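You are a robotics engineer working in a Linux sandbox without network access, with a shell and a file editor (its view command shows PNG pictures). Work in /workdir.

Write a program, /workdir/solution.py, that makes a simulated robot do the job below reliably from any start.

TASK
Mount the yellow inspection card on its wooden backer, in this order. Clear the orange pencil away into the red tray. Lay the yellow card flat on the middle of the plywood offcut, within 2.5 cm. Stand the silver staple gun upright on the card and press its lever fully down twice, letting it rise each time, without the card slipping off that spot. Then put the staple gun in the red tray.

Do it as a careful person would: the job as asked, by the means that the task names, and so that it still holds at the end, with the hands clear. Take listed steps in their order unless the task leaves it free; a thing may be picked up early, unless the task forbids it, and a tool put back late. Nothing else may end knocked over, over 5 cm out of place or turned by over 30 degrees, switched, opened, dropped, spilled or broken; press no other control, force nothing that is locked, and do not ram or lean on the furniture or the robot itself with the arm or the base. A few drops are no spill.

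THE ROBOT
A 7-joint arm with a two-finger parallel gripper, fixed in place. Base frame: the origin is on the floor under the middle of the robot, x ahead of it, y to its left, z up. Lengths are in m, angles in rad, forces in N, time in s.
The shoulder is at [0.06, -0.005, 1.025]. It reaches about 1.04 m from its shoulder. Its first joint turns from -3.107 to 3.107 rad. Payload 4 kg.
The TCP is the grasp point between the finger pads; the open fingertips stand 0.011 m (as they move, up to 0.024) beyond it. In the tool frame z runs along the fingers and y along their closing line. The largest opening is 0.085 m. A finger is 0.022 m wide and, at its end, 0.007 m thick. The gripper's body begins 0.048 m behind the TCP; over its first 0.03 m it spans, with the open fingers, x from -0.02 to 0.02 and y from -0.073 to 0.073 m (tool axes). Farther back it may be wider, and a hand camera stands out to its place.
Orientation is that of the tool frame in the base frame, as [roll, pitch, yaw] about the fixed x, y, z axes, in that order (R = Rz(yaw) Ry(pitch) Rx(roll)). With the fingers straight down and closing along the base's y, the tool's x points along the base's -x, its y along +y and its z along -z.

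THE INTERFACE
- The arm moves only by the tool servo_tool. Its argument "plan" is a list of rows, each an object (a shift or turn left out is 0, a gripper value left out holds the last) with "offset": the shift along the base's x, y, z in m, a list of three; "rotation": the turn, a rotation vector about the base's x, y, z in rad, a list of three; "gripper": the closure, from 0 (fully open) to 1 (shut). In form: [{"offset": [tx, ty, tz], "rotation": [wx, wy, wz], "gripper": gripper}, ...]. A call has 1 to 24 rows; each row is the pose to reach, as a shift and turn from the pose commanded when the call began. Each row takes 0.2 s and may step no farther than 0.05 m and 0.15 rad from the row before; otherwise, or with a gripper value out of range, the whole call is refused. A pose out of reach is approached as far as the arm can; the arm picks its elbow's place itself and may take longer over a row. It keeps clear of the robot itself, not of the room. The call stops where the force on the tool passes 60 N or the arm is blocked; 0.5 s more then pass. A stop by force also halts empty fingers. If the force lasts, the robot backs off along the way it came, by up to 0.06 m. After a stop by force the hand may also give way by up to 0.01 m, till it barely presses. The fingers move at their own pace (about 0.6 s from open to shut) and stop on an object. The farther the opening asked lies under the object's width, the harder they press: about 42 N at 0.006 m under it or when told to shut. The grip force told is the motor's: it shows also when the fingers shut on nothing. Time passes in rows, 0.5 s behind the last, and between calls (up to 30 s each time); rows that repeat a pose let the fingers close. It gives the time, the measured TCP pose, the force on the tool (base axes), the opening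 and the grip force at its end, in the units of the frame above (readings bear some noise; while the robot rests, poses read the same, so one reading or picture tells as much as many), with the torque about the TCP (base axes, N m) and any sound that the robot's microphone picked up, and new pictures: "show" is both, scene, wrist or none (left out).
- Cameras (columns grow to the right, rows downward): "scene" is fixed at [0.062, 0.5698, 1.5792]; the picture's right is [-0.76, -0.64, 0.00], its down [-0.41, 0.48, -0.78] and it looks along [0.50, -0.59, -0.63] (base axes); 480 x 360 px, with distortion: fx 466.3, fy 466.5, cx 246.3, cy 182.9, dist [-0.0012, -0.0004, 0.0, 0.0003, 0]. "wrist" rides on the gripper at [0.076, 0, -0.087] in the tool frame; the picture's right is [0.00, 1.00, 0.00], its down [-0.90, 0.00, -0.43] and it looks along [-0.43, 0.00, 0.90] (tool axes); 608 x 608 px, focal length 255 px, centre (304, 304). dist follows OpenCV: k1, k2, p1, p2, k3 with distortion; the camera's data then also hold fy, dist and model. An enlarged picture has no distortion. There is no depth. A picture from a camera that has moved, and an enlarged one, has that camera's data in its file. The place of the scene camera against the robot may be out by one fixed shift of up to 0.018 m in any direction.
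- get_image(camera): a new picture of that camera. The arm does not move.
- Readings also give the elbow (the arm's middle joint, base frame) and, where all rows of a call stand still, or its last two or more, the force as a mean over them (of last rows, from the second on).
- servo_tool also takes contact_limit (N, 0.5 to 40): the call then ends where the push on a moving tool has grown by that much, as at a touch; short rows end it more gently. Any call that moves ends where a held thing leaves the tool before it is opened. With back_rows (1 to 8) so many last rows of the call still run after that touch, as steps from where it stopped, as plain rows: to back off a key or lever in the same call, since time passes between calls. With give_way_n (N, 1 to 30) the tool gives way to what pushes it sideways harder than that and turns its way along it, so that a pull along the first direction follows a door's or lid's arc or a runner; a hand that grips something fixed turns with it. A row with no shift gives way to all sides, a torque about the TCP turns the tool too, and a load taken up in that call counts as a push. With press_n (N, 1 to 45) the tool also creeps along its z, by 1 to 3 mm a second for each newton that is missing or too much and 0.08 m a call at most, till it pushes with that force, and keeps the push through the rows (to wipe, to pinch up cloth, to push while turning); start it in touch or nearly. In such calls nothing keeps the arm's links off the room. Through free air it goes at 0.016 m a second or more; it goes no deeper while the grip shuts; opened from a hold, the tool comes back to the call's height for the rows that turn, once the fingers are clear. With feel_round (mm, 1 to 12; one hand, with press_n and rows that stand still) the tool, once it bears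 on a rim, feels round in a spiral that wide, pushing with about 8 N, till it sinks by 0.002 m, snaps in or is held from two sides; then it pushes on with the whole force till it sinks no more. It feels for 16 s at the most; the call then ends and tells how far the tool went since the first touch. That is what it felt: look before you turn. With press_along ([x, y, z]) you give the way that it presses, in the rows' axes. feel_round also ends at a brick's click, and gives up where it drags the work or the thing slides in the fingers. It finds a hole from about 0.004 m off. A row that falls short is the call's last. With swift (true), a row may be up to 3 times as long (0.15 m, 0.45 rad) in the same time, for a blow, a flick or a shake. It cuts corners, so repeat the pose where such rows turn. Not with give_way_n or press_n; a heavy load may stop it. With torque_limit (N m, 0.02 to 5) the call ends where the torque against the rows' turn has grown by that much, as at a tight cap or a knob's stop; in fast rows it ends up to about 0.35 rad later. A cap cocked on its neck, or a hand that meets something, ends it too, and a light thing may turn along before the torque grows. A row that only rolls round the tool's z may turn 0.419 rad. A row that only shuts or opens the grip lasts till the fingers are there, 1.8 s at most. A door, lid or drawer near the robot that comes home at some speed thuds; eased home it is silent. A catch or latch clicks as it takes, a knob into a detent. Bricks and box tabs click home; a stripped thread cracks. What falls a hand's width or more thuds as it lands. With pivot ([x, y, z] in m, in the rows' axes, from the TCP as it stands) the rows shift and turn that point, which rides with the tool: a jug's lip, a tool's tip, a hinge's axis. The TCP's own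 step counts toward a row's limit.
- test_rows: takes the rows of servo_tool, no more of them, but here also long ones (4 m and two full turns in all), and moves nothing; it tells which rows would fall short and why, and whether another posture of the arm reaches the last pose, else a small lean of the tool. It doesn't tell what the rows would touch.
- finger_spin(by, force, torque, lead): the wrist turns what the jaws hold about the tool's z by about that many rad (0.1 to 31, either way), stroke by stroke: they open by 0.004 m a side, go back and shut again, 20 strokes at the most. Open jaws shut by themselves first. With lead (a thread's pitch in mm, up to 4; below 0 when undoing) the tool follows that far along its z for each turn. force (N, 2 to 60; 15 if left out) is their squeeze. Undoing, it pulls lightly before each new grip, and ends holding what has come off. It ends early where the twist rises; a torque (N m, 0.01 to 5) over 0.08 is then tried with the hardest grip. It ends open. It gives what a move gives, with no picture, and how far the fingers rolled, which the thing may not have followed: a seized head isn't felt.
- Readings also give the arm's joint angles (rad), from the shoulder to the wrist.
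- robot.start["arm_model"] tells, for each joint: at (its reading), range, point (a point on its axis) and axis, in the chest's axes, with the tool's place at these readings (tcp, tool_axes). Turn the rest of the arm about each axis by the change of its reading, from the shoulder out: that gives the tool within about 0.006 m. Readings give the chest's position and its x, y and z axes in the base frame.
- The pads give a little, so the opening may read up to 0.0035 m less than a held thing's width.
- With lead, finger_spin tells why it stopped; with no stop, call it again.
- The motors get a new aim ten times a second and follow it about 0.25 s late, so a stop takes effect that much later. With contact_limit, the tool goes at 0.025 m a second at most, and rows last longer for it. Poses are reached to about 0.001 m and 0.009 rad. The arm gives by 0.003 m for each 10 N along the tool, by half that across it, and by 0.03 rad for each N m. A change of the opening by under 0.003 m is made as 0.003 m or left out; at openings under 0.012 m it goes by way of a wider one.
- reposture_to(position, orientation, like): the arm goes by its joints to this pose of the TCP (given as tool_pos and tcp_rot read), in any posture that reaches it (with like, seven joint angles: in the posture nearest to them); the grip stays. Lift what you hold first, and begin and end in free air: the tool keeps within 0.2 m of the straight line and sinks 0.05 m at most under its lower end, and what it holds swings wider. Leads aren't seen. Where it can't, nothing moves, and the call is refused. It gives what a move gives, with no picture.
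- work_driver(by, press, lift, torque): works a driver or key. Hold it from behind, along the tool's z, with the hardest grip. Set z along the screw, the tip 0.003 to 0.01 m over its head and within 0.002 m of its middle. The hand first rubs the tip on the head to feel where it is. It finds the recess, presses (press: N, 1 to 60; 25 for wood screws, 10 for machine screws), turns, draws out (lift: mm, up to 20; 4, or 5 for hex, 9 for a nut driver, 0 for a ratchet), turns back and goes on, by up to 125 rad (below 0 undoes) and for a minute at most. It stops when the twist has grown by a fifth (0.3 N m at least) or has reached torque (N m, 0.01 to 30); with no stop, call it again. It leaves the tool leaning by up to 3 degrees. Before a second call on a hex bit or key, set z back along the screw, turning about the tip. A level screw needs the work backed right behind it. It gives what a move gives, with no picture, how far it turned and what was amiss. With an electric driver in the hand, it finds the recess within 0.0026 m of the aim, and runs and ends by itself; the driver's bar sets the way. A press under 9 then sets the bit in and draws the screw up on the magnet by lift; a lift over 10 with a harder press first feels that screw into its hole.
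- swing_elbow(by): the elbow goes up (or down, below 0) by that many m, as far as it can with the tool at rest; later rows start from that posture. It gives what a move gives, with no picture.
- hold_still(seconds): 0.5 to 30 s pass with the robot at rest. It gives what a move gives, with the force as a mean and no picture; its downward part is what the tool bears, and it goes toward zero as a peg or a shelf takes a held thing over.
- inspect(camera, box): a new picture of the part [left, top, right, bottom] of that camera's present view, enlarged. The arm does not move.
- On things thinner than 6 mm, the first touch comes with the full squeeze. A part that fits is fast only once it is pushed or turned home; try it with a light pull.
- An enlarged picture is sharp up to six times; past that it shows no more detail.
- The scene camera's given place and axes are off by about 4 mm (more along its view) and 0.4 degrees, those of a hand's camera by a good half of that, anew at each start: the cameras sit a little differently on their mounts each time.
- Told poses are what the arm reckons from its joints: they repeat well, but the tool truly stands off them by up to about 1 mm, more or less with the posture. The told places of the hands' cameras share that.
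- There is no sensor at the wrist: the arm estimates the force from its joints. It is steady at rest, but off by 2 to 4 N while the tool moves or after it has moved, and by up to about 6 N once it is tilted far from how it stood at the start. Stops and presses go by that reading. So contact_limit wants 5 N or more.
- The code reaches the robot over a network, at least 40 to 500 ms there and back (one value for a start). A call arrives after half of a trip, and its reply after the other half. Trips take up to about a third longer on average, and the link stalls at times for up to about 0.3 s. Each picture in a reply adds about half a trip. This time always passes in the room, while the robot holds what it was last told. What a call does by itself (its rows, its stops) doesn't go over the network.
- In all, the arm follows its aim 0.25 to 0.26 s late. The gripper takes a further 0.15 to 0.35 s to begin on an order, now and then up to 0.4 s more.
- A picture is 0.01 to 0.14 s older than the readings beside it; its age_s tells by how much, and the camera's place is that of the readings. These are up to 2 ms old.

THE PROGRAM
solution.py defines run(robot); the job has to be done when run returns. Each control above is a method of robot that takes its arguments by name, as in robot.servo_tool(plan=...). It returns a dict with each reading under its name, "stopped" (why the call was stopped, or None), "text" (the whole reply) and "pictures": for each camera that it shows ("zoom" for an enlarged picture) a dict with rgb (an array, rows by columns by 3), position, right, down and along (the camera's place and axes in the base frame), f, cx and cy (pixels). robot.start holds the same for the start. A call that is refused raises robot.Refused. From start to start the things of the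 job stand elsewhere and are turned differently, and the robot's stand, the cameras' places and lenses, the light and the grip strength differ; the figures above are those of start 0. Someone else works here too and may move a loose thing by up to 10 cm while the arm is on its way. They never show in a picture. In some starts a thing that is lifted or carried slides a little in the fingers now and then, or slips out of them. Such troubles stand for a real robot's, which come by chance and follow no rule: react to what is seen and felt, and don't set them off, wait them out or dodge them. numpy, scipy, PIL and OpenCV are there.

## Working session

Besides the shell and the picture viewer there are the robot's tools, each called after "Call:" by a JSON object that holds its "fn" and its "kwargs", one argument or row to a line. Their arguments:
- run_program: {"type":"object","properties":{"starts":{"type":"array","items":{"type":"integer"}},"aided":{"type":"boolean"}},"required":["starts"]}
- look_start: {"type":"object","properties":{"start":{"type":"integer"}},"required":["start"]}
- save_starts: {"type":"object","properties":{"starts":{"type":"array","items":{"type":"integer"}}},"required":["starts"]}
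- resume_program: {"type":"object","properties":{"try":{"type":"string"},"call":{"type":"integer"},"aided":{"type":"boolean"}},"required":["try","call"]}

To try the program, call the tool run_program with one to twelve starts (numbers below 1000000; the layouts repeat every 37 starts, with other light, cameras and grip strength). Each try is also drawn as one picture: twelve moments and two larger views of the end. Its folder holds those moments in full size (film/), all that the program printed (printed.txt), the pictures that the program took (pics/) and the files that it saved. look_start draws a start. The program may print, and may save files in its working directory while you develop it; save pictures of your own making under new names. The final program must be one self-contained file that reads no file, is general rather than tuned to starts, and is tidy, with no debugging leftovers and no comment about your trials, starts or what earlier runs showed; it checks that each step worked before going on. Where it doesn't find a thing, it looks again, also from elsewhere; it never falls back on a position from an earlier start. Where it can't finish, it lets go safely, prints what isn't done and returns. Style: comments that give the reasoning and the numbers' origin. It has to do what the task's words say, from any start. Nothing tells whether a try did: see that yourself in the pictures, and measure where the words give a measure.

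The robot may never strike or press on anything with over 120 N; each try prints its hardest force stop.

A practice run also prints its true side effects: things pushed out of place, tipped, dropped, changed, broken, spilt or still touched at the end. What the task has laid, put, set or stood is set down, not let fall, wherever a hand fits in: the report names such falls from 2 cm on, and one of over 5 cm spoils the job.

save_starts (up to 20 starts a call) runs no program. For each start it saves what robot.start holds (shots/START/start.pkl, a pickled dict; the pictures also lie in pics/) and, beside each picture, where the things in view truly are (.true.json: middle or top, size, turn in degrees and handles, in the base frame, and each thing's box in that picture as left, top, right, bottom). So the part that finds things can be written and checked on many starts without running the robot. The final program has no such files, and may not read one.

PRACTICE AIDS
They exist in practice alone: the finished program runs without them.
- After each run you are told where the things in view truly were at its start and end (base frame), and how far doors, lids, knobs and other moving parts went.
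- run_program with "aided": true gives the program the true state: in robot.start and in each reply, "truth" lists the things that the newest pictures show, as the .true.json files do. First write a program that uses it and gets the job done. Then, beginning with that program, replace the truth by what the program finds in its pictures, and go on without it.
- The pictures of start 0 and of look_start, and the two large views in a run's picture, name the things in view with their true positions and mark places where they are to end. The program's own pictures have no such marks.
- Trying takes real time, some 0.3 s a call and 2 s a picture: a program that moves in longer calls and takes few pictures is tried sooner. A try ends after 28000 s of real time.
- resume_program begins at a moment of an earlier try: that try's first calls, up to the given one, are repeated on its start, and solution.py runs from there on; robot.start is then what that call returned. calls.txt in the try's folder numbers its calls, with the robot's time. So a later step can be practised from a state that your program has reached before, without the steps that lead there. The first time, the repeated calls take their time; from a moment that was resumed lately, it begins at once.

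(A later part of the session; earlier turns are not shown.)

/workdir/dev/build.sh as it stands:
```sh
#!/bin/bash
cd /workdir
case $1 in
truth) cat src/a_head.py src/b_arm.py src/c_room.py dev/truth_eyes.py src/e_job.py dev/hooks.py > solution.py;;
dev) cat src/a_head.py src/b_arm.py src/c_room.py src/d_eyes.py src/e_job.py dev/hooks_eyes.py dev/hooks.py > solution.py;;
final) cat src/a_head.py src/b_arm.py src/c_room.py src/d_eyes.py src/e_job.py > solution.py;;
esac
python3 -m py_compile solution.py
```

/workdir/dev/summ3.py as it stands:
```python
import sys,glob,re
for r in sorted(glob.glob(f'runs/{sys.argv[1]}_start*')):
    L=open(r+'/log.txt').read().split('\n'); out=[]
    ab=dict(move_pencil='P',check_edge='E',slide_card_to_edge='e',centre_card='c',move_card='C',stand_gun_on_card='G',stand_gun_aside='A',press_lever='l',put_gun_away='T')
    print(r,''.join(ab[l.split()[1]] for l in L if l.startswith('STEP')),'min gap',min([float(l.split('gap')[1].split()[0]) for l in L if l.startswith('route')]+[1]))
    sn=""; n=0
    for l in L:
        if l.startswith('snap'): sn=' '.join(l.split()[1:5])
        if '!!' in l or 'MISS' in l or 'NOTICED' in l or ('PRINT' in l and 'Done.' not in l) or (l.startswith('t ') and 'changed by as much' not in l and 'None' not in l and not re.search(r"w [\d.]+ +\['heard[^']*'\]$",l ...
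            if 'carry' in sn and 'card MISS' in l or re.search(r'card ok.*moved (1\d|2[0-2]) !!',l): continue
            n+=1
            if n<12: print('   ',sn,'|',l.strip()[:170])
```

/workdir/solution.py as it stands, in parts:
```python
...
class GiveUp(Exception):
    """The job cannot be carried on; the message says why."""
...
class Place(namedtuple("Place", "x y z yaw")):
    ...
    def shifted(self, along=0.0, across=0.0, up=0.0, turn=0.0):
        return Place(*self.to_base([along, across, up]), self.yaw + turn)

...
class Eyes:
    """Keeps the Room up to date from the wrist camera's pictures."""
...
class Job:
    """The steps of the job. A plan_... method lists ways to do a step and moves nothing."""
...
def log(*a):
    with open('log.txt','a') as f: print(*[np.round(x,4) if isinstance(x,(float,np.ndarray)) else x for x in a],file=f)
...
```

Call:
{"fn": "run_program", "kwargs": {
  "starts": [5028,5923,5925,5928,5936,5953,5954,5934,5949,5956,5921,5941]
}}

```text
start 5028: the program ran to its end; ended at 439 s after 210 calls; force stops 0; side effects: none; picture: runs/034_start5028/film.png
truly, at the start (base frame, m): carpenter pencil middle [0.42, 0.019, 0.902], turned -90.0 degrees; punch list tray top [0.59, 0.3, 0.884], turned 0.0 degrees; inspection placard middle [0.667, -0.106, 0.881], turned 0.0 degrees; plywood offcut middle [0.42, 0.031, 0.889], turned -112.0 degrees; staple gun middle [0.629, 0.087, 0.93], turned 73.0 degrees; staple gun lever middle [0.626, 0.077, 1.003], turned to -0.0 degrees (shut 0.0, open 17.0)
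truly, at the end (base frame, m): carpenter pencil middle [0.604, 0.331, 0.888], turned 0.0 degrees; punch list tray top [0.59, 0.3, 0.884], turned 0.0 degrees; inspection placard middle [0.422, 0.032, 0.899], turned 46.0 degrees; plywood offcut middle [0.422, 0.031, 0.889], turned -112.0 degrees; staple gun middle [0.593, 0.281, 0.934], turned 180.0 degrees; staple gun lever middle [0.603, 0.281, 1.007], turned to -0.0 degrees (shut 0.0, open 17.0); impact driver direction switch middle [0.744, 0.099, 1.126], turned to 0.0 degrees (shut 0.0, open 50.0); punch list tray middle [0.59, 0.3, 0.91], turned 0.0 degrees; impact driver middle [0.748, 0.12, 1.028], turned 80.0 degrees; impact driver trigger middle [0.756, 0.166, 1.029], slid to -0.0 (shut 0.0, open 0.008); impact driver chuck middle [0.759, 0.184, 1.088], turned to -0.0 degrees (shut 0.0, open 360.0); battery pack middle [0.75, 0.133, 0.909], turned 80.0 degrees
truly, parts that move: staple gun lever turns from 0 (shut) to 17 (open) degrees: -0 at the start, -0 to 17 on the way, -0 at the end; impact driver direction switch turns from 0 (shut) to 50 (open) degrees: 0 at the start, 0 to 0 on the way, 0 at the end; impact driver chuck turns from 0 (shut) to 360 (open) degrees: -0 at the start, -0 to -0 on the way, -0 at the end; impact driver trigger slides from 0 (shut) to 8 (open) mm: -0 at the start, -0 to -0 on the way, -0 at the end; cordless drill chuck turns from 0 (shut) to 360 (open) degrees: 0 at the start, 0 to 0 on the way, 0 at the end; cordless drill direction switch turns from 0 (shut) to 50 (open) degrees: -0 at the start, -0 to -0 on the way, -0 at the end; battery pack release button turns from 0 (shut) to 14 (open) degrees: -0 at the start, -0 to -0 on the way, -0 at the end; cordless drill trigger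 slides from 0 (shut) to 8 (open) mm: -0 at the start, -0 to -0 on the way, -0 at the end
Done.

start 5923: the program ran to its end; ended at 381 s after 186 calls; force stops 0; side effects: none; picture: runs/034_start5923/film.png
truly, at the start (base frame, m): carpenter pencil middle [0.42, -0.031, 0.902], turned -90.0 degrees; punch list tray top [0.504, 0.24, 0.884], turned 7.0 degrees; inspection placard middle [0.659, -0.142, 0.881], turned 0.0 degrees; plywood offcut middle [0.42, -0.019, 0.889], turned -112.0 degrees; staple gun middle [0.628, 0.005, 0.93], turned 66.0 degrees; staple gun lever middle [0.624, -0.004, 1.003], turned to -0.0 degrees (shut 0.0, open 17.0); punch list tray middle [0.504, 0.24, 0.91], turned 7.0 degrees; impact driver direction switch middle [0.744, 0.049, 1.126], turned to 0.0 degrees (shut 0.0, open 50.0); impact driver chuck middle [0.759, 0.134, 1.088], turned to -0.0 degrees (shut 0.0, open 360.0); impact driver middle [0.748, 0.07, 1.028], turned 80.0 degrees; impact driver trigger middle [0.756, 0.116, 1.029], slid to -0.0 (shut 0.0, open 0.008); cordless drill chuck middle [0.822, 0.071, 1.088], turned to 0.0 degrees (shut 0.0, open 360.0); battery pack release button middle [0.76, 0.142, 0.921], turned to -0.0 degrees (shut 0.0, open 14.0); battery pack middle [0.75, 0.083, 0.909], turned 80.0 degrees
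truly, at the end (base frame, m): carpenter pencil middle [0.486, 0.268, 0.888], turned -173.0 degrees; punch list tray top [0.504, 0.24, 0.884], turned 7.0 degrees; inspection placard middle [0.428, -0.013, 0.899], turned 47.0 degrees; plywood offcut middle [0.422, -0.019, 0.889], turned -112.0 degrees; staple gun middle [0.505, 0.22, 0.934], turned 7.0 degrees; staple gun lever middle [0.495, 0.218, 1.007], turned to -0.0 degrees (shut 0.0, open 17.0); punch list tray middle [0.504, 0.24, 0.91], turned 7.0 degrees; impact driver direction switch middle [0.744, 0.049, 1.126], turned to 0.0 degrees (shut 0.0, open 50.0); impact driver middle [0.748, 0.07, 1.028], turned 80.0 degrees; impact driver chuck middle [0.759, 0.134, 1.088], turned to -0.0 degrees (shut 0.0, open 360.0); battery pack middle [0.75, 0.083, 0.909], turned 80.0 degrees
truly, parts that move: staple gun lever turns from 0 (shut) to 17 (open) degrees: -0 at the start, -0 to 17 on the way, -0 at the end; impact driver direction switch turns from 0 (shut) to 50 (open) degrees: 0 at the start, 0 to 0 on the way, 0 at the end; impact driver chuck turns from 0 (shut) to 360 (open) degrees: -0 at the start, -0 to -0 on the way, -0 at the end; impact driver trigger slides from 0 (shut) to 8 (open) mm: -0 at the start, -0 to -0 on the way, -0 at the end; cordless drill chuck turns from 0 (shut) to 360 (open) degrees: 0 at the start, 0 to 0 on the way, 0 at the end; battery pack release button turns from 0 (shut) to 14 (open) degrees: -0 at the start, -0 to -0 on the way, -0 at the end; cordless drill direction switch turns from 0 (shut) to 50 (open) degrees: -0 at the start, -0 to -0 on the way, -0 at the end; end cabinet top drawer slides from 0 (shut) to 400 (open) mm: 0 at the start, 0 to 0 on the way, 0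 at the end
Done.

start 5925: the program ran to its end; ended at 411 s after 212 calls; force stops 0; side effects: none; picture: runs/034_start5925/film.png
truly, at the start (base frame, m): carpenter pencil middle [0.42, -0.031, 0.902], turned -90.0 degrees; punch list tray top [0.479, 0.289, 0.884], turned 7.0 degrees; inspection placard middle [0.651, -0.15, 0.881], turned 0.0 degrees; plywood offcut middle [0.42, -0.019, 0.889], turned -112.0 degrees; staple gun middle [0.64, 0.065, 0.93], turned 83.0 degrees; staple gun lever middle [0.639, 0.055, 1.003], turned to -0.0 degrees (shut 0.0, open 17.0); impact driver direction switch middle [0.744, 0.049, 1.126], turned to 0.0 degrees (shut 0.0, open 50.0); impact driver middle [0.748, 0.07, 1.028], turned 80.0 degrees; impact driver chuck middle [0.759, 0.134, 1.088], turned to -0.0 degrees (shut 0.0, open 360.0); impact driver trigger middle [0.756, 0.116, 1.029], slid to -0.0 (shut 0.0, open 0.008); punch list tray middle [0.479, 0.289, 0.91], turned 7.0 degrees
truly, at the end (base frame, m): carpenter pencil middle [0.488, 0.322, 0.888], turned 8.0 degrees; punch list tray top [0.479, 0.289, 0.884], turned 7.0 degrees; inspection placard middle [0.423, -0.019, 0.899], turned 46.0 degrees; plywood offcut middle [0.422, -0.019, 0.889], turned -112.0 degrees; staple gun middle [0.486, 0.26, 0.934], turned -173.0 degrees; staple gun lever middle [0.496, 0.261, 1.007], turned to -0.0 degrees (shut 0.0, open 17.0); impact driver direction switch middle [0.744, 0.049, 1.126], turned to 0.0 degrees (shut 0.0, open 50.0); impact driver middle [0.748, 0.07, 1.028], turned 80.0 degrees; impact driver trigger middle [0.756, 0.116, 1.029], slid to -0.0 (shut 0.0, open 0.008); impact driver chuck middle [0.759, 0.134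, 1.088], turned to -0.0 degrees (shut 0.0, open 360.0); punch list tray middle [0.479, 0.289, 0.91], turned 7.0 degrees; battery pack middle [0.75, 0.083, 0.909], turned 80.0 degrees
truly, parts that move: staple gun lever turns from 0 (shut) to 17 (open) degrees: -0 at the start, -0 to 17 on the way, -0 at the end; impact driver direction switch turns from 0 (shut) to 50 (open) degrees: 0 at the start, 0 to 0 on the way, 0 at the end; impact driver chuck turns from 0 (shut) to 360 (open) degrees: -0 at the start, -0 to -0 on the way, -0 at the end; impact driver trigger slides from 0 (shut) to 8 (open) mm: -0 at the start, -0 to -0 on the way, -0 at the end; cordless drill chuck turns from 0 (shut) to 360 (open) degrees: 0 at the start, 0 to 0 on the way, 0 at the end; cordless drill direction switch turns from 0 (shut) to 50 (open) degrees: -0 at the start, -0 to -0 on the way, -0 at the end; battery pack release button turns from 0 (shut) to 14 (open) degrees: -0 at the start, -0 to -0 on the way, -0 at the end; cordless drill trigger slides from 0 (shut) to 8 (open) mm: -0 at the start, -0 to -0 on the way, -0 at the end
Done.

start 5928: the program ran to its end; ended at 564 s after 232 calls; force stops 0; side effects: none; picture: runs/034_start5928/film.png
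truly, at the start (base frame, m): carpenter pencil middle [0.42, -0.031, 0.902], turned -90.0 degrees; punch list tray top [0.466, 0.281, 0.884], turned -7.0 degrees; inspection placard middle [0.643, -0.164, 0.881], turned 0.0 degrees; plywood offcut middle [0.42, -0.019, 0.889], turned -112.0 degrees; staple gun middle [0.633, 0.037, 0.93], turned 92.0 degrees; staple gun lever middle [0.633, 0.027, 1.003], turned to -0.0 degrees (shut 0.0, open 17.0); punch list tray middle [0.466, 0.281, 0.91], turned -7.0 degrees; impact driver direction switch middle [0.744, 0.049, 1.126], turned to 0.0 degrees (shut 0.0, open 50.0); impact driver chuck middle [0.759, 0.134, 1.088], turned to -0.0 degrees (shut 0.0, open 360.0); impact driver middle [0.748, 0.07, 1.028], turned 80.0 degrees
truly, at the end (base frame, m): punch list tray top [0.466, 0.281, 0.884], turned -7.0 degrees; inspection placard middle [0.432, -0.017, 0.899], turned 47.0 degrees; plywood offcut middle [0.423, -0.019, 0.889], turned -112.0 degrees; staple gun middle [0.464, 0.262, 0.934], turned 173.0 degrees; staple gun lever middle [0.474, 0.261, 1.007], turned to -0.0 degrees (shut 0.0, open 17.0); impact driver direction switch middle [0.744, 0.049, 1.126], turned to 0.0 degrees (shut 0.0, open 50.0); impact driver middle [0.748, 0.07, 1.028], turned 80.0 degrees; impact driver trigger middle [0.756, 0.116, 1.029], slid to -0.0 (shut 0.0, open 0.008); punch list tray middle [0.466, 0.281, 0.91], turned -7.0 degrees; battery pack middle [0.75, 0.083, 0.909], turned 80.0 degrees; cordless drill chuck middle [0.822, 0.071, 1.088], turned to 0.0 degrees (shut 0.0, open 360.0)
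truly, parts that move: staple gun lever turns from 0 (shut) to 17 (open) degrees: -0 at the start, -0 to 17 on the way, -0 at the end; impact driver direction switch turns from 0 (shut) to 50 (open) degrees: 0 at the start, 0 to 0 on the way, 0 at the end; impact driver chuck turns from 0 (shut) to 360 (open) degrees: -0 at the start, -0 to -0 on the way, -0 at the end; impact driver trigger slides from 0 (shut) to 8 (open) mm: -0 at the start, -0 to -0 on the way, -0 at the end; cordless drill chuck turns from 0 (shut) to 360 (open) degrees: 0 at the start, 0 to 0 on the way, 0 at the end; cordless drill direction switch turns from 0 (shut) to 50 (open) degrees: -0 at the start, -0 to -0 on the way, -0 at the end; cordless drill trigger slides from 0 (shut) to 8 (open) mm: -0 at the start, -0 to -0 on the way, -0 at the end; battery pack release button turns from 0 (shut) to 14 (open) degrees: -0 at the start, -0 to -0 on the way, -0 at the end
Setback: the jaws shut to 0 mm, which is not the card. Looking again.
Done.

start 5936: the program ran to its end; ended at 377 s after 195 calls; force stops 0; side effects: none; picture: runs/034_start5936/film.png
truly, at the start (base frame, m): carpenter pencil middle [0.42, -0.031, 0.902], turned -90.0 degrees; punch list tray top [0.59, 0.25, 0.884], turned 0.0 degrees; inspection placard middle [0.678, -0.147, 0.881], turned 0.0 degrees; plywood offcut middle [0.42, -0.019, 0.889], turned -112.0 degrees; staple gun middle [0.625, 0.055, 0.93], turned 119.0 degrees; staple gun lever middle [0.63, 0.046, 1.003], turned to -0.0 degrees (shut 0.0, open 17.0)
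truly, at the end (base frame, m): carpenter pencil middle [0.575, 0.278, 0.888], turned -180.0 degrees; inspection placard middle [0.433, -0.019, 0.899], turned 54.0 degrees; plywood offcut middle [0.423, -0.019, 0.889], turned -112.0 degrees; staple gun middle [0.591, 0.222, 0.934], turned 180.0 degrees; staple gun lever middle [0.601, 0.222, 1.007], turned to -0.0 degrees (shut 0.0, open 17.0); impact driver direction switch middle [0.744, 0.049, 1.126], turned to 0.0 degrees (shut 0.0, open 50.0); impact driver middle [0.748, 0.07, 1.028], turned 80.0 degrees; punch list tray middle [0.59, 0.25, 0.91], turned 0.0 degrees; battery pack middle [0.75, 0.083, 0.909], turned 80.0 degrees; cordless drill chuck middle [0.822, 0.071, 1.088], turned to 0.0 degrees (shut 0.0, open 360.0)
truly, parts that move: staple gun lever turns from 0 (shut) to 17 (open) degrees: -0 at the start, -0 to 17 on the way, -0 at the end; impact driver direction switch turns from 0 (shut) to 50 (open) degrees: 0 at the start, 0 to 0 on the way, 0 at the end; cordless drill chuck turns from 0 (shut) to 360 (open) degrees: 0 at the start, 0 to 0 on the way, 0 at the end; impact driver chuck turns from 0 (shut) to 360 (open) degrees: -0 at the start, -0 to -0 on the way, -0 at the end; impact driver trigger slides from 0 (shut) to 8 (open) mm: -0 at the start, -0 to -0 on the way, -0 at the end; cordless drill direction switch turns from 0 (shut) to 50 (open) degrees: -0 at the start, -0 to -0 on the way, -0 at the end; cordless drill trigger slides from 0 (shut) to 8 (open) mm: -0 at the start, -0 to -0 on the way, -0 at the end; battery pack release button turns from 0 (shut) to 14 (open) degrees: -0 at the start, -0 to -0 on the way, -0 at the end
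Done.

start 5953: the program ran to its end; ended at 380 s after 193 calls; force stops 0; side effects: none; picture: runs/034_start5953/film.png
truly, at the start (base frame, m): carpenter pencil middle [0.42, 0.019, 0.902], turned -90.0 degrees; punch list tray top [0.59, 0.3, 0.884], turned 0.0 degrees; inspection placard middle [0.667, -0.106, 0.881], turned 0.0 degrees; plywood offcut middle [0.42, 0.031, 0.889], turned -112.0 degrees; staple gun middle [0.629, 0.087, 0.93], turned 73.0 degrees; staple gun lever middle [0.626, 0.077, 1.003], turned to -0.0 degrees (shut 0.0, open 17.0)
truly, at the end (base frame, m): carpenter pencil middle [0.58, 0.331, 0.888], turned -179.0 degrees; punch list tray top [0.59, 0.3, 0.884], turned 0.0 degrees; inspection placard middle [0.431, 0.034, 0.899], turned 46.0 degrees; plywood offcut middle [0.422, 0.031, 0.889], turned -112.0 degrees; staple gun middle [0.592, 0.28, 0.934], turned 179.0 degrees; staple gun lever middle [0.602, 0.28, 1.007], turned to -0.0 degrees (shut 0.0, open 17.0); impact driver direction switch middle [0.744, 0.099, 1.126], turned to 0.0 degrees (shut 0.0, open 50.0); punch list tray middle [0.59, 0.3, 0.91], turned 0.0 degrees; impact driver middle [0.748, 0.12, 1.028], turned 80.0 degrees; impact driver chuck middle [0.759, 0.184, 1.088], turned to -0.0 degrees (shut 0.0, open 360.0); battery pack middle [0.75, 0.133, 0.909], turned 80.0 degrees
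truly, parts that move: staple gun lever turns from 0 (shut) to 17 (open) degrees: -0 at the start, -0 to 17 on the way, -0 at the end; impact driver direction switch turns from 0 (shut) to 50 (open) degrees: 0 at the start, 0 to 0 on the way, 0 at the end; impact driver chuck turns from 0 (shut) to 360 (open) degrees: -0 at the start, -0 to -0 on the way, -0 at the end; impact driver trigger slides from 0 (shut) to 8 (open) mm: -0 at the start, -0 to -0 on the way, -0 at the end; cordless drill direction switch turns from 0 (shut) to 50 (open) degrees: -0 at the start, -0 to -0 on the way, -0 at the end; cordless drill chuck turns from 0 (shut) to 360 (open) degrees: 0 at the start, 0 to 0 on the way, 0 at the end; battery pack release button turns from 0 (shut) to 14 (open) degrees: -0 at the start, -0 to -0 on the way, -0 at the end; cordless drill trigger slides from 0 (shut) to 8 (open) mm: -0 at the start, -0 to -0 on the way, -0 at the end
Done.

start 5954: the program ran to its end; ended at 513 s after 222 calls; force stops 0; side effects: none; picture: runs/034_start5954/film.png
truly, at the start (base frame, m): carpenter pencil middle [0.42, -0.031, 0.902], turned -90.0 degrees; punch list tray top [0.59, 0.25, 0.884], turned 0.0 degrees; inspection placard middle [0.773, -0.143, 0.881], turned 0.0 degrees; plywood offcut middle [0.42, -0.019, 0.889], turned -112.0 degrees; staple gun middle [0.641, -0.06, 0.93], turned 1.0 degrees; staple gun lever middle [0.631, -0.06, 1.003], turned to -0.0 degrees (shut 0.0, open 17.0); punch list tray middle [0.59, 0.25, 0.91], turned 0.0 degrees; impact driver chuck middle [0.759, 0.134, 1.088], turned to -0.0 degrees (shut 0.0, open 360.0); impact driver direction switch middle [0.744, 0.049, 1.126], turned to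 0.0 degrees (shut 0.0, open 50.0); impact driver trigger middle [0.756, 0.116, 1.029], slid to -0.0 (shut 0.0, open 0.008); impact driver middle [0.748, 0.07, 1.028], turned 80.0 degrees; cordless drill chuck middle [0.822, 0.071, 1.088], turned to 0.0 degrees (shut 0.0, open 360.0); battery pack release button middle [0.76, 0.142, 0.921], turned to -0.0 degrees (shut 0.0, open 14.0); pipe wrench middle [0.495, 0.619, 1.095], turned -32.0 degrees; battery pack middle [0.75, 0.083, 0.909], turned 80.0 degrees
truly, at the end (base frame, m): punch list tray top [0.59, 0.25, 0.884], turned 0.0 degrees; inspection placard middle [0.421, -0.019, 0.899], turned 54.0 degrees; plywood offcut middle [0.422, -0.019, 0.889], turned -112.0 degrees; staple gun middle [0.591, 0.23, 0.934], turned 180.0 degrees; staple gun lever middle [0.601, 0.23, 1.007], turned to -0.0 degrees (shut 0.0, open 17.0); impact driver direction switch middle [0.744, 0.049, 1.126], turned to 0.0 degrees (shut 0.0, open 50.0); impact driver middle [0.748, 0.07, 1.028], turned 80.0 degrees; impact driver chuck middle [0.759, 0.134, 1.088], turned to -0.0 degrees (shut 0.0, open 360.0); punch list tray middle [0.59, 0.25, 0.91], turned 0.0 degrees; battery pack middle [0.75, 0.083, 0.909], turned 80.0 degrees
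truly, parts that move: staple gun lever turns from 0 (shut) to 17 (open) degrees: -0 at the start, -0 to 17 on the way, -0 at the end; impact driver chuck turns from 0 (shut) to 360 (open) degrees: -0 at the start, -0 to -0 on the way, -0 at the end; impact driver direction switch turns from 0 (shut) to 50 (open) degrees: 0 at the start, 0 to 0 on the way, 0 at the end; impact driver trigger slides from 0 (shut) to 8 (open) mm: -0 at the start, -0 to -0 on the way, -0 at the end; cordless drill chuck turns from 0 (shut) to 360 (open) degrees: 0 at the start, 0 to 0 on the way, 0 at the end; battery pack release button turns from 0 (shut) to 14 (open) degrees: -0 at the start, -0 to -0 on the way, -0 at the end; cordless drill direction switch turns from 0 (shut) to 50 (open) degrees: -0 at the start, -0 to -0 on the way, -0 at the end; cordless drill trigger slides from 0 (shut) to 8 (open) mm: -0 at the start, -0 to -0 on the way, -0 at the end
Done.

start 5934: the program ran to its end; ended at 455 s after 213 calls; force stops 0; side effects: none; picture: runs/034_start5934/film.png
truly, at the start (base frame, m): carpenter pencil middle [0.42, 0.019, 0.902], turned -90.0 degrees; punch list tray top [0.721, 0.343, 0.884], turned -174.0 degrees; inspection placard middle [0.619, -0.102, 0.881], turned 0.0 degrees; plywood offcut middle [0.42, 0.031, 0.889], turned -112.0 degrees; staple gun middle [0.585, 0.06, 0.93], turned 74.0 degrees; staple gun lever middle [0.582, 0.05, 1.003], turned to -0.0 degrees (shut 0.0, open 17.0); impact driver direction switch middle [0.744, 0.099, 1.126], turned to 0.0 degrees (shut 0.0, open 50.0); impact driver middle [0.748, 0.12, 1.028], turned 80.0 degrees; impact driver chuck middle [0.759, 0.184, 1.088], turned to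 -0.0 degrees (shut 0.0, open 360.0); impact driver trigger middle [0.756, 0.166, 1.029], slid to -0.0 (shut 0.0, open 0.008)
truly, at the end (base frame, m): punch list tray top [0.722, 0.345, 0.884], turned -174.0 degrees; inspection placard middle [0.431, 0.035, 0.899], turned 54.0 degrees; plywood offcut middle [0.422, 0.031, 0.889], turned -112.0 degrees; staple gun middle [0.701, 0.352, 0.934], turned -174.0 degrees; staple gun lever middle [0.711, 0.353, 1.007], turned to -0.0 degrees (shut 0.0, open 17.0); impact driver direction switch middle [0.744, 0.099, 1.126], turned to 0.0 degrees (shut 0.0, open 50.0); impact driver middle [0.748, 0.12, 1.028], turned 80.0 degrees; impact driver trigger middle [0.756, 0.166, 1.029], slid to -0.0 (shut 0.0, open 0.008); impact driver chuck middle [0.759, 0.184, 1.088], turned to -0.0 degrees (shut 0.0, open 360.0); battery pack middle [0.75, 0.133, 0.909], turned 80.0 degrees; cordless drill chuck middle [0.822, 0.121, 1.088], turned to 0.0 degrees (shut 0.0, open 360.0)
truly, parts that move: staple gun lever turns from 0 (shut) to 17 (open) degrees: -0 at the start, -0 to 17 on the way, -0 at the end; impact driver direction switch turns from 0 (shut) to 50 (open) degrees: 0 at the start, 0 to 0 on the way, 0 at the end; impact driver chuck turns from 0 (shut) to 360 (open) degrees: -0 at the start, -0 to -0 on the way, -0 at the end; impact driver trigger slides from 0 (shut) to 8 (open) mm: -0 at the start, -0 to -0 on the way, -0 at the end; cordless drill direction switch turns from 0 (shut) to 50 (open) degrees: -0 at the start, -0 to -0 on the way, -0 at the end; cordless drill chuck turns from 0 (shut) to 360 (open) degrees: 0 at the start, 0 to 0 on the way, 0 at the end; battery pack release button turns from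 0 (shut) to 14 (open) degrees: -0 at the start, -0 to -0 on the way, -0 at the end; cordless drill trigger slides from 0 (shut) to 8 (open) mm: -0 at the start, -0 to -0 on the way, -0 at the end
Setback: the card was moved. Looking again.
Done.

start 5949: the program ran to its end; ended at 419 s after 199 calls; force stops 0; side effects: none; picture: runs/034_start5949/film.png
truly, at the start (base frame, m): carpenter pencil middle [0.42, -0.031, 0.902], turned -90.0 degrees; punch list tray top [0.712, 0.278, 0.884], turned -3.0 degrees; inspection placard middle [0.82, -0.162, 0.881], turned 0.0 degrees; plywood offcut middle [0.42, -0.019, 0.889], turned -112.0 degrees; staple gun middle [0.603, -0.073, 0.93], turned -95.0 degrees; staple gun lever middle [0.604, -0.063, 1.003], turned to -0.0 degrees (shut 0.0, open 17.0); impact driver direction switch middle [0.744, 0.049, 1.126], turned to 0.0 degrees (shut 0.0, open 50.0); impact driver middle [0.748, 0.07, 1.028], turned 80.0 degrees; impact driver chuck middle [0.759, 0.134, 1.088], turned to -0.0 degrees (shut 0.0, open 360.0); impact driver trigger middle [0.756, 0.116, 1.029], slid to -0.0 (shut 0.0, open 0.008)
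truly, at the end (base frame, m): punch list tray top [0.712, 0.278, 0.884], turned -3.0 degrees; inspection placard middle [0.428, -0.017, 0.899], turned 53.0 degrees; plywood offcut middle [0.422, -0.019, 0.889], turned -113.0 degrees; staple gun middle [0.714, 0.286, 0.934], turned 177.0 degrees; staple gun lever middle [0.724, 0.285, 1.007], turned to -0.0 degrees (shut 0.0, open 17.0); impact driver direction switch middle [0.744, 0.049, 1.126], turned to 0.0 degrees (shut 0.0, open 50.0); impact driver middle [0.748, 0.07, 1.028], turned 80.0 degrees; impact driver trigger middle [0.756, 0.116, 1.029], slid to -0.0 (shut 0.0, open 0.008); impact driver chuck middle [0.759, 0.134, 1.088], turned to -0.0 degrees (shut 0.0, open 360.0); battery pack middle [0.75, 0.083, 0.909], turned 80.0 degrees
truly, parts that move: staple gun lever turns from 0 (shut) to 17 (open) degrees: -0 at the start, -0 to 17 on the way, -0 at the end; impact driver direction switch turns from 0 (shut) to 50 (open) degrees: 0 at the start, 0 to 0 on the way, 0 at the end; impact driver chuck turns from 0 (shut) to 360 (open) degrees: -0 at the start, -0 to -0 on the way, -0 at the end; impact driver trigger slides from 0 (shut) to 8 (open) mm: -0 at the start, -0 to -0 on the way, -0 at the end; cordless drill chuck turns from 0 (shut) to 360 (open) degrees: 0 at the start, 0 to 0 on the way, 0 at the end; cordless drill direction switch turns from 0 (shut) to 50 (open) degrees: -0 at the start, -0 to -0 on the way, -0 at the end; cordless drill trigger slides from 0 (shut) to 8 (open) mm: -0 at the start, -0 to -0 on the way, -0 at the end; battery pack release button turns from 0 (shut) to 14 (open) degrees: -0 at the start, -0 to -0 on the way, -0 at the end
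Done.

start 5956: the program ran to its end; ended at 444 s after 219 calls; force stops 0; side effects: none; picture: runs/034_start5956/film.png
truly, at the start (base frame, m): carpenter pencil middle [0.42, -0.081, 0.902], turned -90.0 degrees; punch list tray top [0.791, 0.217, 0.884], turned 175.0 degrees; inspection placard middle [0.635, -0.194, 0.881], turned 0.0 degrees; plywood offcut middle [0.42, -0.069, 0.889], turned -112.0 degrees; staple gun middle [0.617, -0.039, 0.93], turned -120.0 degrees; staple gun lever middle [0.622, -0.03, 1.003], turned to -0.0 degrees (shut 0.0, open 17.0); pipe wrench middle [0.495, 0.569, 1.095], turned -32.0 degrees; impact driver chuck middle [0.759, 0.084, 1.088], turned to -0.0 degrees (shut 0.0, open 360.0)
truly, at the end (base frame, m): carpenter pencil middle [0.807, 0.246, 0.888], turned -7.0 degrees; punch list tray top [0.791, 0.217, 0.884], turned 175.0 degrees; inspection placard middle [0.424, -0.071, 0.899], turned 46.0 degrees; plywood offcut middle [0.422, -0.069, 0.889], turned -113.0 degrees; staple gun middle [0.778, 0.198, 0.934], turned 175.0 degrees; staple gun lever middle [0.788, 0.197, 1.007], turned to -0.0 degrees (shut 0.0, open 17.0); impact driver direction switch middle [0.744, -0.001, 1.126], turned to 0.0 degrees (shut 0.0, open 50.0); impact driver middle [0.748, 0.02, 1.028], turned 80.0 degrees; impact driver trigger middle [0.756, 0.066, 1.029], slid to -0.0 (shut 0.0, open 0.008); impact driver chuck middle [0.759, 0.084, 1.088], turned to -0.0 degrees (shut 0.0, open 360.0); battery pack middle [0.75, 0.033, 0.909], turned 80.0 degrees
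truly, parts that move: staple gun lever turns from 0 (shut) to 17 (open) degrees: -0 at the start, -0 to 17 on the way, -0 at the end; impact driver chuck turns from 0 (shut) to 360 (open) degrees: -0 at the start, -0 to -0 on the way, -0 at the end; impact driver direction switch turns from 0 (shut) to 50 (open) degrees: 0 at the start, 0 to 0 on the way, 0 at the end; impact driver trigger slides from 0 (shut) to 8 (open) mm: -0 at the start, -0 to -0 on the way, -0 at the end; cordless drill chuck turns from 0 (shut) to 360 (open) degrees: 0 at the start, 0 to 0 on the way, 0 at the end; cordless drill direction switch turns from 0 (shut) to 50 (open) degrees: -0 at the start, -0 to -0 on the way, -0 at the end; cordless drill trigger slides from 0 (shut) to 8 (open) mm: -0 at the start, -0 to -0 on the way, -0 at the end; battery pack release button turns from 0 (shut) to 14 (open) degrees: -0 at the start, -0 to -0 on the way, -0 at the end
Done.

start 5921: the program ran to its end; ended at 593 s after 250 calls; force stops 0; side effects: none; picture: runs/034_start5921/film.png
truly, at the start (base frame, m): carpenter pencil middle [0.469, 0.08, 0.902], turned 180.0 degrees; punch list tray top [0.797, -0.071, 0.884], turned 96.0 degrees; inspection placard middle [0.336, -0.408, 0.881], turned -90.0 degrees; plywood offcut middle [0.481, 0.08, 0.889], turned 158.0 degrees; staple gun middle [0.363, -0.104, 0.93], turned -33.0 degrees; staple gun lever middle [0.355, -0.099, 1.003], turned to -0.0 degrees (shut 0.0, open 17.0); cordless drill direction switch middle [0.467, -0.36, 1.126], turned to -0.0 degrees (shut 0.0, open 50.0); cordless drill middle [0.488, -0.352, 1.028], turned 20.0 degrees; impact driver direction switch middle [0.549, -0.244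, 1.126], turned to 0.0 degrees (shut 0.0, open 50.0); cordless drill trigger middle [0.531, -0.337, 1.029], slid to -0.0 (shut 0.0, open 0.008); cordless drill chuck middle [0.571, -0.322, 1.088], turned to 0.0 degrees (shut 0.0, open 360.0); impact driver middle [0.57, -0.248, 1.028], turned -10.0 degrees; battery pack middle [0.499, -0.348, 0.909], turned 20.0 degrees; impact driver chuck middle [0.634, -0.259, 1.088], turned to -0.0 degrees (shut 0.0, open 360.0); impact driver trigger middle [0.616, -0.256, 1.029], slid to -0.0 (shut 0.0, open 0.008); battery pack middle [0.583, -0.25, 0.909], turned -10.0 degrees
truly, at the end (base frame, m): carpenter pencil middle [0.765, -0.064, 0.888], turned 96.0 degrees; punch list tray top [0.797, -0.071, 0.884], turned 96.0 degrees; inspection placard middle [0.485, 0.081, 0.899], turned -22.0 degrees; plywood offcut middle [0.484, 0.08, 0.889], turned 157.0 degrees; staple gun middle [0.82, -0.057, 0.934], turned 96.0 degrees; staple gun lever middle [0.821, -0.066, 1.007], turned to -0.0 degrees (shut 0.0, open 17.0); impact driver direction switch middle [0.549, -0.244, 1.126], turned to 0.0 degrees (shut 0.0, open 50.0); impact driver middle [0.57, -0.248, 1.028], turned -10.0 degrees; impact driver trigger middle [0.616, -0.256, 1.029], slid to -0.0 (shut 0.0, open 0.008); impact driver chuck middle [0.634, -0.259, 1.088], turned to -0.0 degrees (shut 0.0, open 360.0); battery pack middle [0.583, -0.25, 0.909], turned -10.0 degrees; cordless drill chuck middle [0.571, -0.322, 1.088], turned to 0.0 degrees (shut 0.0, open 360.0); cordless drill middle [0.488, -0.352, 1.028], turned 20.0 degrees; cordless drill direction switch middle [0.467, -0.36, 1.126], turned to -0.0 degrees (shut 0.0, open 50.0); battery pack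 release button middle [0.642, -0.261, 0.921], turned to -0.0 degrees (shut 0.0, open 14.0); battery pack release button middle [0.556, -0.328, 0.921], turned to -0.0 degrees (shut 0.0, open 14.0)
truly, parts that move: staple gun lever turns from 0 (shut) to 17 (open) degrees: -0 at the start, -0 to 17 on the way, -0 at the end; cordless drill direction switch turns from 0 (shut) to 50 (open) degrees: -0 at the start, -0 to -0 on the way, -0 at the end; impact driver direction switch turns from 0 (shut) to 50 (open) degrees: 0 at the start, 0 to 0 on the way, 0 at the end; cordless drill trigger slides from 0 (shut) to 8 (open) mm: -0 at the start, -0 to -0 on the way, -0 at the end; cordless drill chuck turns from 0 (shut) to 360 (open) degrees: 0 at the start, 0 to 0 on the way, 0 at the end; impact driver chuck turns from 0 (shut) to 360 (open) degrees: -0 at the start, -0 to -0 on the way, -0 at the end; impact driver trigger slides from 0 (shut) to 8 (open) mm: -0 at the start, -0 to -0 on the way, -0 at the end; battery pack release button turns from 0 (shut) to 14 (open) degrees: -0 at the start, -0 to -0 on the way, -0 at the end
Setback: the jaws shut to 0 mm, which is not the card. Looking again.
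Done.

start 5941: the program ran to its end; ended at 473 s after 223 calls; force stops 0; side effects: none; picture: runs/034_start5941/film.png
truly, at the start (base frame, m): carpenter pencil middle [0.469, 0.08, 0.902], turned 180.0 degrees; punch list tray top [0.75, -0.09, 0.884], turned -90.0 degrees; inspection placard middle [0.361, -0.384, 0.881], turned -90.0 degrees; plywood offcut middle [0.481, 0.08, 0.889], turned 158.0 degrees; staple gun middle [0.53, -0.09, 0.93], turned 180.0 degrees; staple gun lever middle [0.54, -0.09, 1.003], turned to -0.0 degrees (shut 0.0, open 17.0); cordless drill direction switch middle [0.467, -0.36, 1.126], turned to -0.0 degrees (shut 0.0, open 50.0); cordless drill middle [0.488, -0.352, 1.028], turned 20.0 degrees; impact driver direction switch middle [0.549, -0.244, 1.126], turned to 0.0 degrees (shut 0.0, open 50.0); cordless drill trigger middle [0.531, -0.337, 1.029], slid to -0.0 (shut 0.0, open 0.008); cordless drill chuck middle [0.571, -0.322, 1.088], turned to 0.0 degrees (shut 0.0, open 360.0); impact driver middle [0.57, -0.248, 1.028], turned -10.0 degrees; battery pack middle [0.499, -0.348, 0.909], turned 20.0 degrees; impact driver chuck middle [0.634, -0.259, 1.088], turned to -0.0 degrees (shut 0.0, open 360.0); impact driver trigger middle [0.616, -0.256, 1.029], slid to -0.0 (shut 0.0, open 0.008); battery pack middle [0.583, -0.25, 0.909], turned -10.0 degrees
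truly, at the end (base frame, m): carpenter pencil middle [0.782, -0.08, 0.888], turned 90.0 degrees; punch list tray top [0.75, -0.09, 0.884], turned -90.0 degrees; inspection placard middle [0.483, 0.086, 0.899], turned -22.0 degrees; plywood offcut middle [0.482, 0.08, 0.889], turned 158.0 degrees; staple gun middle [0.73, -0.092, 0.934], turned 90.0 degrees; staple gun lever middle [0.73, -0.102, 1.007], turned to -0.0 degrees (shut 0.0, open 17.0); impact driver direction switch middle [0.549, -0.244, 1.126], turned to 0.0 degrees (shut 0.0, open 50.0); impact driver middle [0.57, -0.248, 1.028], turned -10.0 degrees; punch list tray middle [0.75, -0.09, 0.91], turned -90.0 degrees; impact driver trigger middle [0.616, -0.256, 1.029], slid to -0.0 (shut 0.0, open 0.008); impact driver chuck middle [0.634, -0.259, 1.088], turned to -0.0 degrees (shut 0.0, open 360.0)
truly, parts that move: staple gun lever turns from 0 (shut) to 17 (open) degrees: -0 at the start, -0 to 17 on the way, -0 at the end; cordless drill direction switch turns from 0 (shut) to 50 (open) degrees: -0 at the start, -0 to -0 on the way, -0 at the end; impact driver direction switch turns from 0 (shut) to 50 (open) degrees: 0 at the start, 0 to 0 on the way, 0 at the end; cordless drill trigger slides from 0 (shut) to 8 (open) mm: -0 at the start, -0 to -0 on the way, -0 at the end; cordless drill chuck turns from 0 (shut) to 360 (open) degrees: 0 at the start, 0 to 0 on the way, 0 at the end; impact driver chuck turns from 0 (shut) to 360 (open) degrees: -0 at the start, -0 to -0 on the way, -0 at the end; impact driver trigger slides from 0 (shut) to 8 (open) mm: -0 at the start, -0 to -0 on the way, -0 at the end; battery pack release button turns from 0 (shut) to 14 (open) degrees: -0 at the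 start, -0 to -0 on the way, -0 at the end
Setback: the card was moved. Looking again.
Done.
```

```bash
cd /workdir; python3 dev/summ3.py 034; grep -n "edge" runs/034_start5028/log.txt | head -20; for s in 5928 5921; do echo == $s; grep -n -B14 -A12 "PRINT Setback" runs/034_start$s/log.txt | cut -c1-220; done
```

```text
runs/034_start5028 PeCcGllT min gap -0.002
runs/034_start5921 PeCeCGllT min gap -0.0038
    3 t 13.9 survey | t 38.9 [ 0.2856 -0.2237  1.1427] F [-1.4  0.8  1. ] w 0.0853  ['out of reach, approached as far as the arm can: row 1']
    17 t 202.3 locate | PRINT Setback: the jaws shut to 0 mm, which is not the card. Looking again.
    18 t 240.5 locate | card ok [ 0.373  -0.3748  0.8807] 90 share 0.95 n 107 doubt 0.8 moved 65 !! edge 73
    25 t 378.9 locate | card ok [0.4802 0.0811 0.8987] 158 share 0.95 n 107 doubt 0.8 moved 27 !! edge 183
    38 t 578.2 locate | gun ok [ 0.8186 -0.0557  0.8847] 97 share 0.95 n 118 doubt 1.1 moved 14 !!
runs/034_start5923 PeCGllT min gap 0.0179
runs/034_start5925 PeCcGllT min gap 0.0081
runs/034_start5928 PeCeCGllT min gap 0.0151
    17 t 193.3 locate | PRINT Setback: the jaws shut to 0 mm, which is not the card. Looking again.
    18 t 228.8 locate | card ok [ 0.6543 -0.1246  0.8806] 0 share 0.95 n 107 doubt 0.8 moved 60 !! edge 75
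runs/034_start5934 PeeCGllT min gap -0.001
    14 t 138.3 slide_card_to_edge/drag_card/touch_card | card ok [ 0.5609 -0.0904  0.8809] 1 share 0.70 n 12 doubt 4.7 moved 59 !! edge 59
    14 t 138.3 slide_card_to_edge/drag_card/touch_card | PRINT Setback: the card was moved. Looking again.
    33 t 420.1 put_gun_away/move_gun/carry | tray MISS [0.7213 0.3465 0.8811] 6 share 0.89 n 43 doubt 30.0
runs/034_start5936 PeCGllT min gap 0.0173
runs/034_start5941 PeeCGllT min gap 0.0164
    3 t 12.8 survey | t 33.6 [ 0.3444 -0.2328  1.2394] F [-1.6 -0.4  0.8] w 0.0852  ['out of reach, approached as far as the arm can: row 1']
    3 t 12.8 survey | t 36.7 [ 0.2888 -0.2226  1.1431] F [-0.7  0.4  0.5] w 0.0852  ['out of reach, approached as far as the arm can: row 1']
    14 t 151.3 slide_card_to_edge/drag_card/touch_card | PRINT Setback: the card was moved. Looking again.
    15 t 168.4 locate | card ok [ 0.3523 -0.3485  0.8815] 90 share 0.95 n 107 doubt 0.9 moved 27 !! edge 51
    21 t 283.3 locate | card ok [0.4822 0.0868 0.8995] 158 share 0.95 n 107 doubt 0.8 moved 32 !! edge 183
    35 t 462.6 locate | pencil MISS [ 0.8429 -0.2515  0.8815] -178 share 0.07 n 9 doubt 15.8
runs/034_start5949 PeCGllT min gap 0.0051
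    10 t 84.8 _w/move_pencil/carry | tray MISS [0.7115 0.2787 0.8805] 177 share 0.83 n 29 doubt 30.0
runs/034_start5953 PeCGllT min gap 0.0127
runs/034_start5954 PeCcGllT min gap 0.0154
runs/034_start5956 PeCcGllT min gap 0.0115
    10 t 87.2 _w/move_pencil/carry | tray MISS [0.7892 0.2151 0.8809] 175 share 0.85 n 31 doubt 30.0
7:   edge 3 0.05 shift -26 turn 0.2 [ 0.6691 -0.1474  0.8811]
10:   card ok [ 0.6692 -0.1034  0.8811] 0 share 0.93 n 289 doubt 1.2 edge 44
51:   edge 1 0.03 shift -1 turn -0.1 [ 0.6691 -0.1464  0.8811]
52:   card ok [ 0.6688 -0.1031  0.8811] 0 share 0.95 n 107 doubt 0.8 moved 0 edge 43
53:STEP slide_card_to_edge t 114.8
55:snap 13 t 122.6 slide_card_to_edge/drag_card/hover_over ('card',) w 0.0852
56:   edge 1 0.012 shift 0 turn 0.0 [ 0.6691 -0.1464  0.8811]
57:   card ok [ 0.6692 -0.1034  0.8811] 0 share 0.95 n 107 doubt 0.7 moved 0 edge 43
62:snap 14 t 140.3 slide_card_to_edge/drag_card/touch_card ('card',) w 0.0
63:   card ok [ 0.6693 -0.1041  0.8811] 0 share 0.90 n 47 doubt 0.7 moved 1 edge 42
67:   edge 1 0.012 shift 1 turn -0.0 [ 0.6691 -0.1474  0.8814]
68:   card ok [ 0.6695 -0.1289  0.8814] 0 share 0.94 n 106 doubt 0.8 moved 1 edge 18
74:   edge 1 0.012 shift -1 turn 0.2 [ 0.6691 -0.1464  0.8814]
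75:   card ok [ 0.6691 -0.1288  0.8814] 0 share 0.95 n 107 doubt 0.8 moved 0 edge 18
83:   card ok [0.4317 0.0361 0.8994] 46 share 0.94 n 106 doubt 0.8 moved 16 !! edge 183
87:   card ok [0.4316 0.0367 0.8994] 46 share 0.94 n 106 doubt 0.7 moved 1 edge 184
96:   card ok [0.422  0.0341 0.8993] 46 share 0.93 n 105 doubt 0.9 moved 1 edge 181
108:   card ok [0.4218 0.0338 0.8993] 46 share 0.83 n 26 doubt 2.4 moved 0 edge 181
117:   card ok [0.4219 0.0347 0.8993] 46 share 0.91 n 67 doubt 1.3 moved 1 edge 182
129:   card ok [0.423  0.0345 0.8993] 46 share 0.91 n 67 doubt 1.3 moved 1 edge 182
== 5928
66-route [ 0.58   -0.1635  1.0864] cost 0.0 gap 0.0712 n 8 cpu 0.0
67-snap 15 t 175.5 locate ('card',) w 0.0851
68-   edge 1 0.012 shift 1 turn 0.0 [ 0.6454 -0.203   0.8806]
69-   card ok [ 0.6443 -0.1842  0.8806] 0 share 0.94 n 106 doubt 0.8 moved 1 edge 19
70-route [ 0.3612 -0.0533  1.0864] cost 0.0 gap 0.0855 n 16 cpu 0.0
71-snap 16 t 186.0 locate ('plywood',) w 0.0851
72-   plywood ok [ 0.4224 -0.0204  0.8806] 68 share 0.94 n 116 doubt 0.8 moved 3
73-route [ 0.5804 -0.164   1.0864] cost 0.0 gap 0.0856 n 16 cpu 0.0
74-snap 17 t 193.3 locate ('card',) w 0.0851
75-   edge 1 0.012 shift 0 turn 0.0 [ 0.6454 -0.203   0.8806]
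76-   card ok [ 0.6441 -0.1841  0.8806] 0 share 0.94 n 106 doubt 0.8 moved 0 edge 19
77-STEP move_card t 193.3
78-route [ 0.6233 -0.2966  0.9341] cost 0.0 gap 0.0458 n 12 cpu 0.0
79-feel [ 0.6227 -0.261   0.8844] -> [ 0.6445 -0.2339  0.8841] got [ 0.645  -0.2335  0.8838] False F [ 0.6 -1.8  1. ] w 0.0297 q [-0.89  1.35 -0.02  1.06 -1.39  1.7   0.86]
80:PRINT Setback: the jaws shut to 0 mm, which is not the card. Looking again.
81-route [ 0.5948 -0.2293  1.0864] cost 0.2747 gap 0.0662 n 16 cpu 0.0
82-snap 18 t 228.8 locate ('card',) w 0.0851
83-   edge 1 0.012 shift -3 turn 0.0 [ 0.6454 -0.2     0.8806]
84-   card ok [ 0.6543 -0.1246  0.8806] 0 share 0.95 n 107 doubt 0.8 moved 60 !! edge 75
85-route [ 0.6097 -0.1744  1.0864] cost 0.0 gap 0.1046 n 4 cpu 0.0
86-snap 19 t 232.7 locate ('card',) w 0.0851
87-   edge 1 0.012 shift -1 turn -0.1 [ 0.6454 -0.199   0.8806]
88-   card ok [ 0.6547 -0.1241  0.8806] 0 share 0.95 n 107 doubt 0.8 moved 1 edge 75
89-STEP slide_card_to_edge t 232.7
90-route [ 0.6847 -0.109   0.9978] cost 0.0071 gap 0.0235 n 12 cpu 0.1
91-snap 20 t 242.0 slide_card_to_edge/drag_card/hover_over ('card',) w 0.0851
92-   edge 1 0.012 shift 2 turn 0.0 [ 0.6454 -0.201   0.8806]
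== 5921
69-snap 15 t 180.7 locate ('card',) w 0.0853
70-   edge 1 0.012 shift 1 turn 0.0 [ 0.2993 -0.4086  0.8807]
71-   card ok [ 0.3174 -0.4082  0.8807] 90 share 0.91 n 102 doubt 0.9 moved 2 edge 18
72-route [0.4276 0.036  1.0865] cost 0.0 gap 0.0271 n 24 cpu 0.1
73-snap 16 t 192.4 locate ('plywood',) w 0.0853
74-   plywood ok [0.4794 0.0797 0.8807] 158 share 0.95 n 117 doubt 0.8 moved 1
75-route [ 0.2817 -0.3516  1.0865] cost 0.0 gap 0.0257 n 25 cpu 0.1
76-snap 17 t 202.3 locate ('card',) w 0.0853
77-   edge 1 0.012 shift 0 turn 0.0 [ 0.2993 -0.4086  0.8807]
78-   card ok [ 0.3173 -0.4077  0.8807] 90 share 0.91 n 102 doubt 0.9 moved 0 edge 18
79-STEP move_card t 202.3
80-route [ 0.1981 -0.4081  0.9342] cost 0.0 gap 0.0444 n 16 cpu 0.0
81-elbow off 0.0775 -> 0.0411 tcp moved 0.0006 dt 1.6 [-1.7   0.69  0.26  1.9  -1.13  1.57  1.23]
82-feel [ 0.2329 -0.4073  0.8844] -> [ 0.2681 -0.4078  0.8842] got [ 0.2688 -0.4074  0.8845] False F [-4.5  1.5  1.9] w 0.0299 q [-1.78  1.15  0.04  1.88 -1.34  1.64  1.47]
83:PRINT Setback: the jaws shut to 0 mm, which is not the card. Looking again.
84-route [ 0.2607 -0.4435  1.0865] cost 0.0 gap 0.0633 n 20 cpu 0.0
85-snap 18 t 240.5 locate ('card',) w 0.0853
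86-   edge 1 0.012 shift -1 turn 0.0 [ 0.3003 -0.4086  0.8807]
87-   card ok [ 0.373  -0.3748  0.8807] 90 share 0.95 n 107 doubt 0.8 moved 65 !! edge 73
88-route [ 0.3216 -0.4177  1.1465] cost 0.0 gap 0.0504 n 8 cpu 0.0
89-snap 19 t 245.4 locate ('card',) w 0.0853
90-   edge 1 0.012 shift 0 turn -0.0 [ 0.3003 -0.4086  0.8807]
91-   card ok [ 0.373  -0.3752  0.8807] 90 share 0.95 n 107 doubt 1.0 moved 0 edge 73
92-STEP slide_card_to_edge t 245.4
93-route [ 0.3727 -0.4332  0.9979] cost 0.4623 gap 0.0131 n 28 cpu 0.5
94-elbow off 0.0662 -> 0.0447 tcp moved 0.0005 dt 1.5 [-0.78  0.54  0.44  1.11 -0.22  1.54 -1.09]
95-snap 20 t 261.0 slide_card_to_edge/drag_card/hover_over ('card',) w 0.0853
```

```bash
cd /workdir; dev/build.sh dev; cat >> solution.py <<'EOF'

_sr=Eyes.search
def _sx(self,views):
    r=_sr(self,views); self.room.edge=self.room.edge.shifted(0.022); return r
Eyes.search=_sx
_me=Eyes.measure_edge; SKIP=[2]
def _mx(self,view):
    SKIP[0]-=1
    if SKIP[0]<0: _me(self,view)
    log('edge sure',self.edge_sure)
Eyes.measure_edge=_mx
def _stop(self): raise GiveUp('test over')
Job.stand_gun_on_card=_stop
EOF
```

```text
(no output)
```

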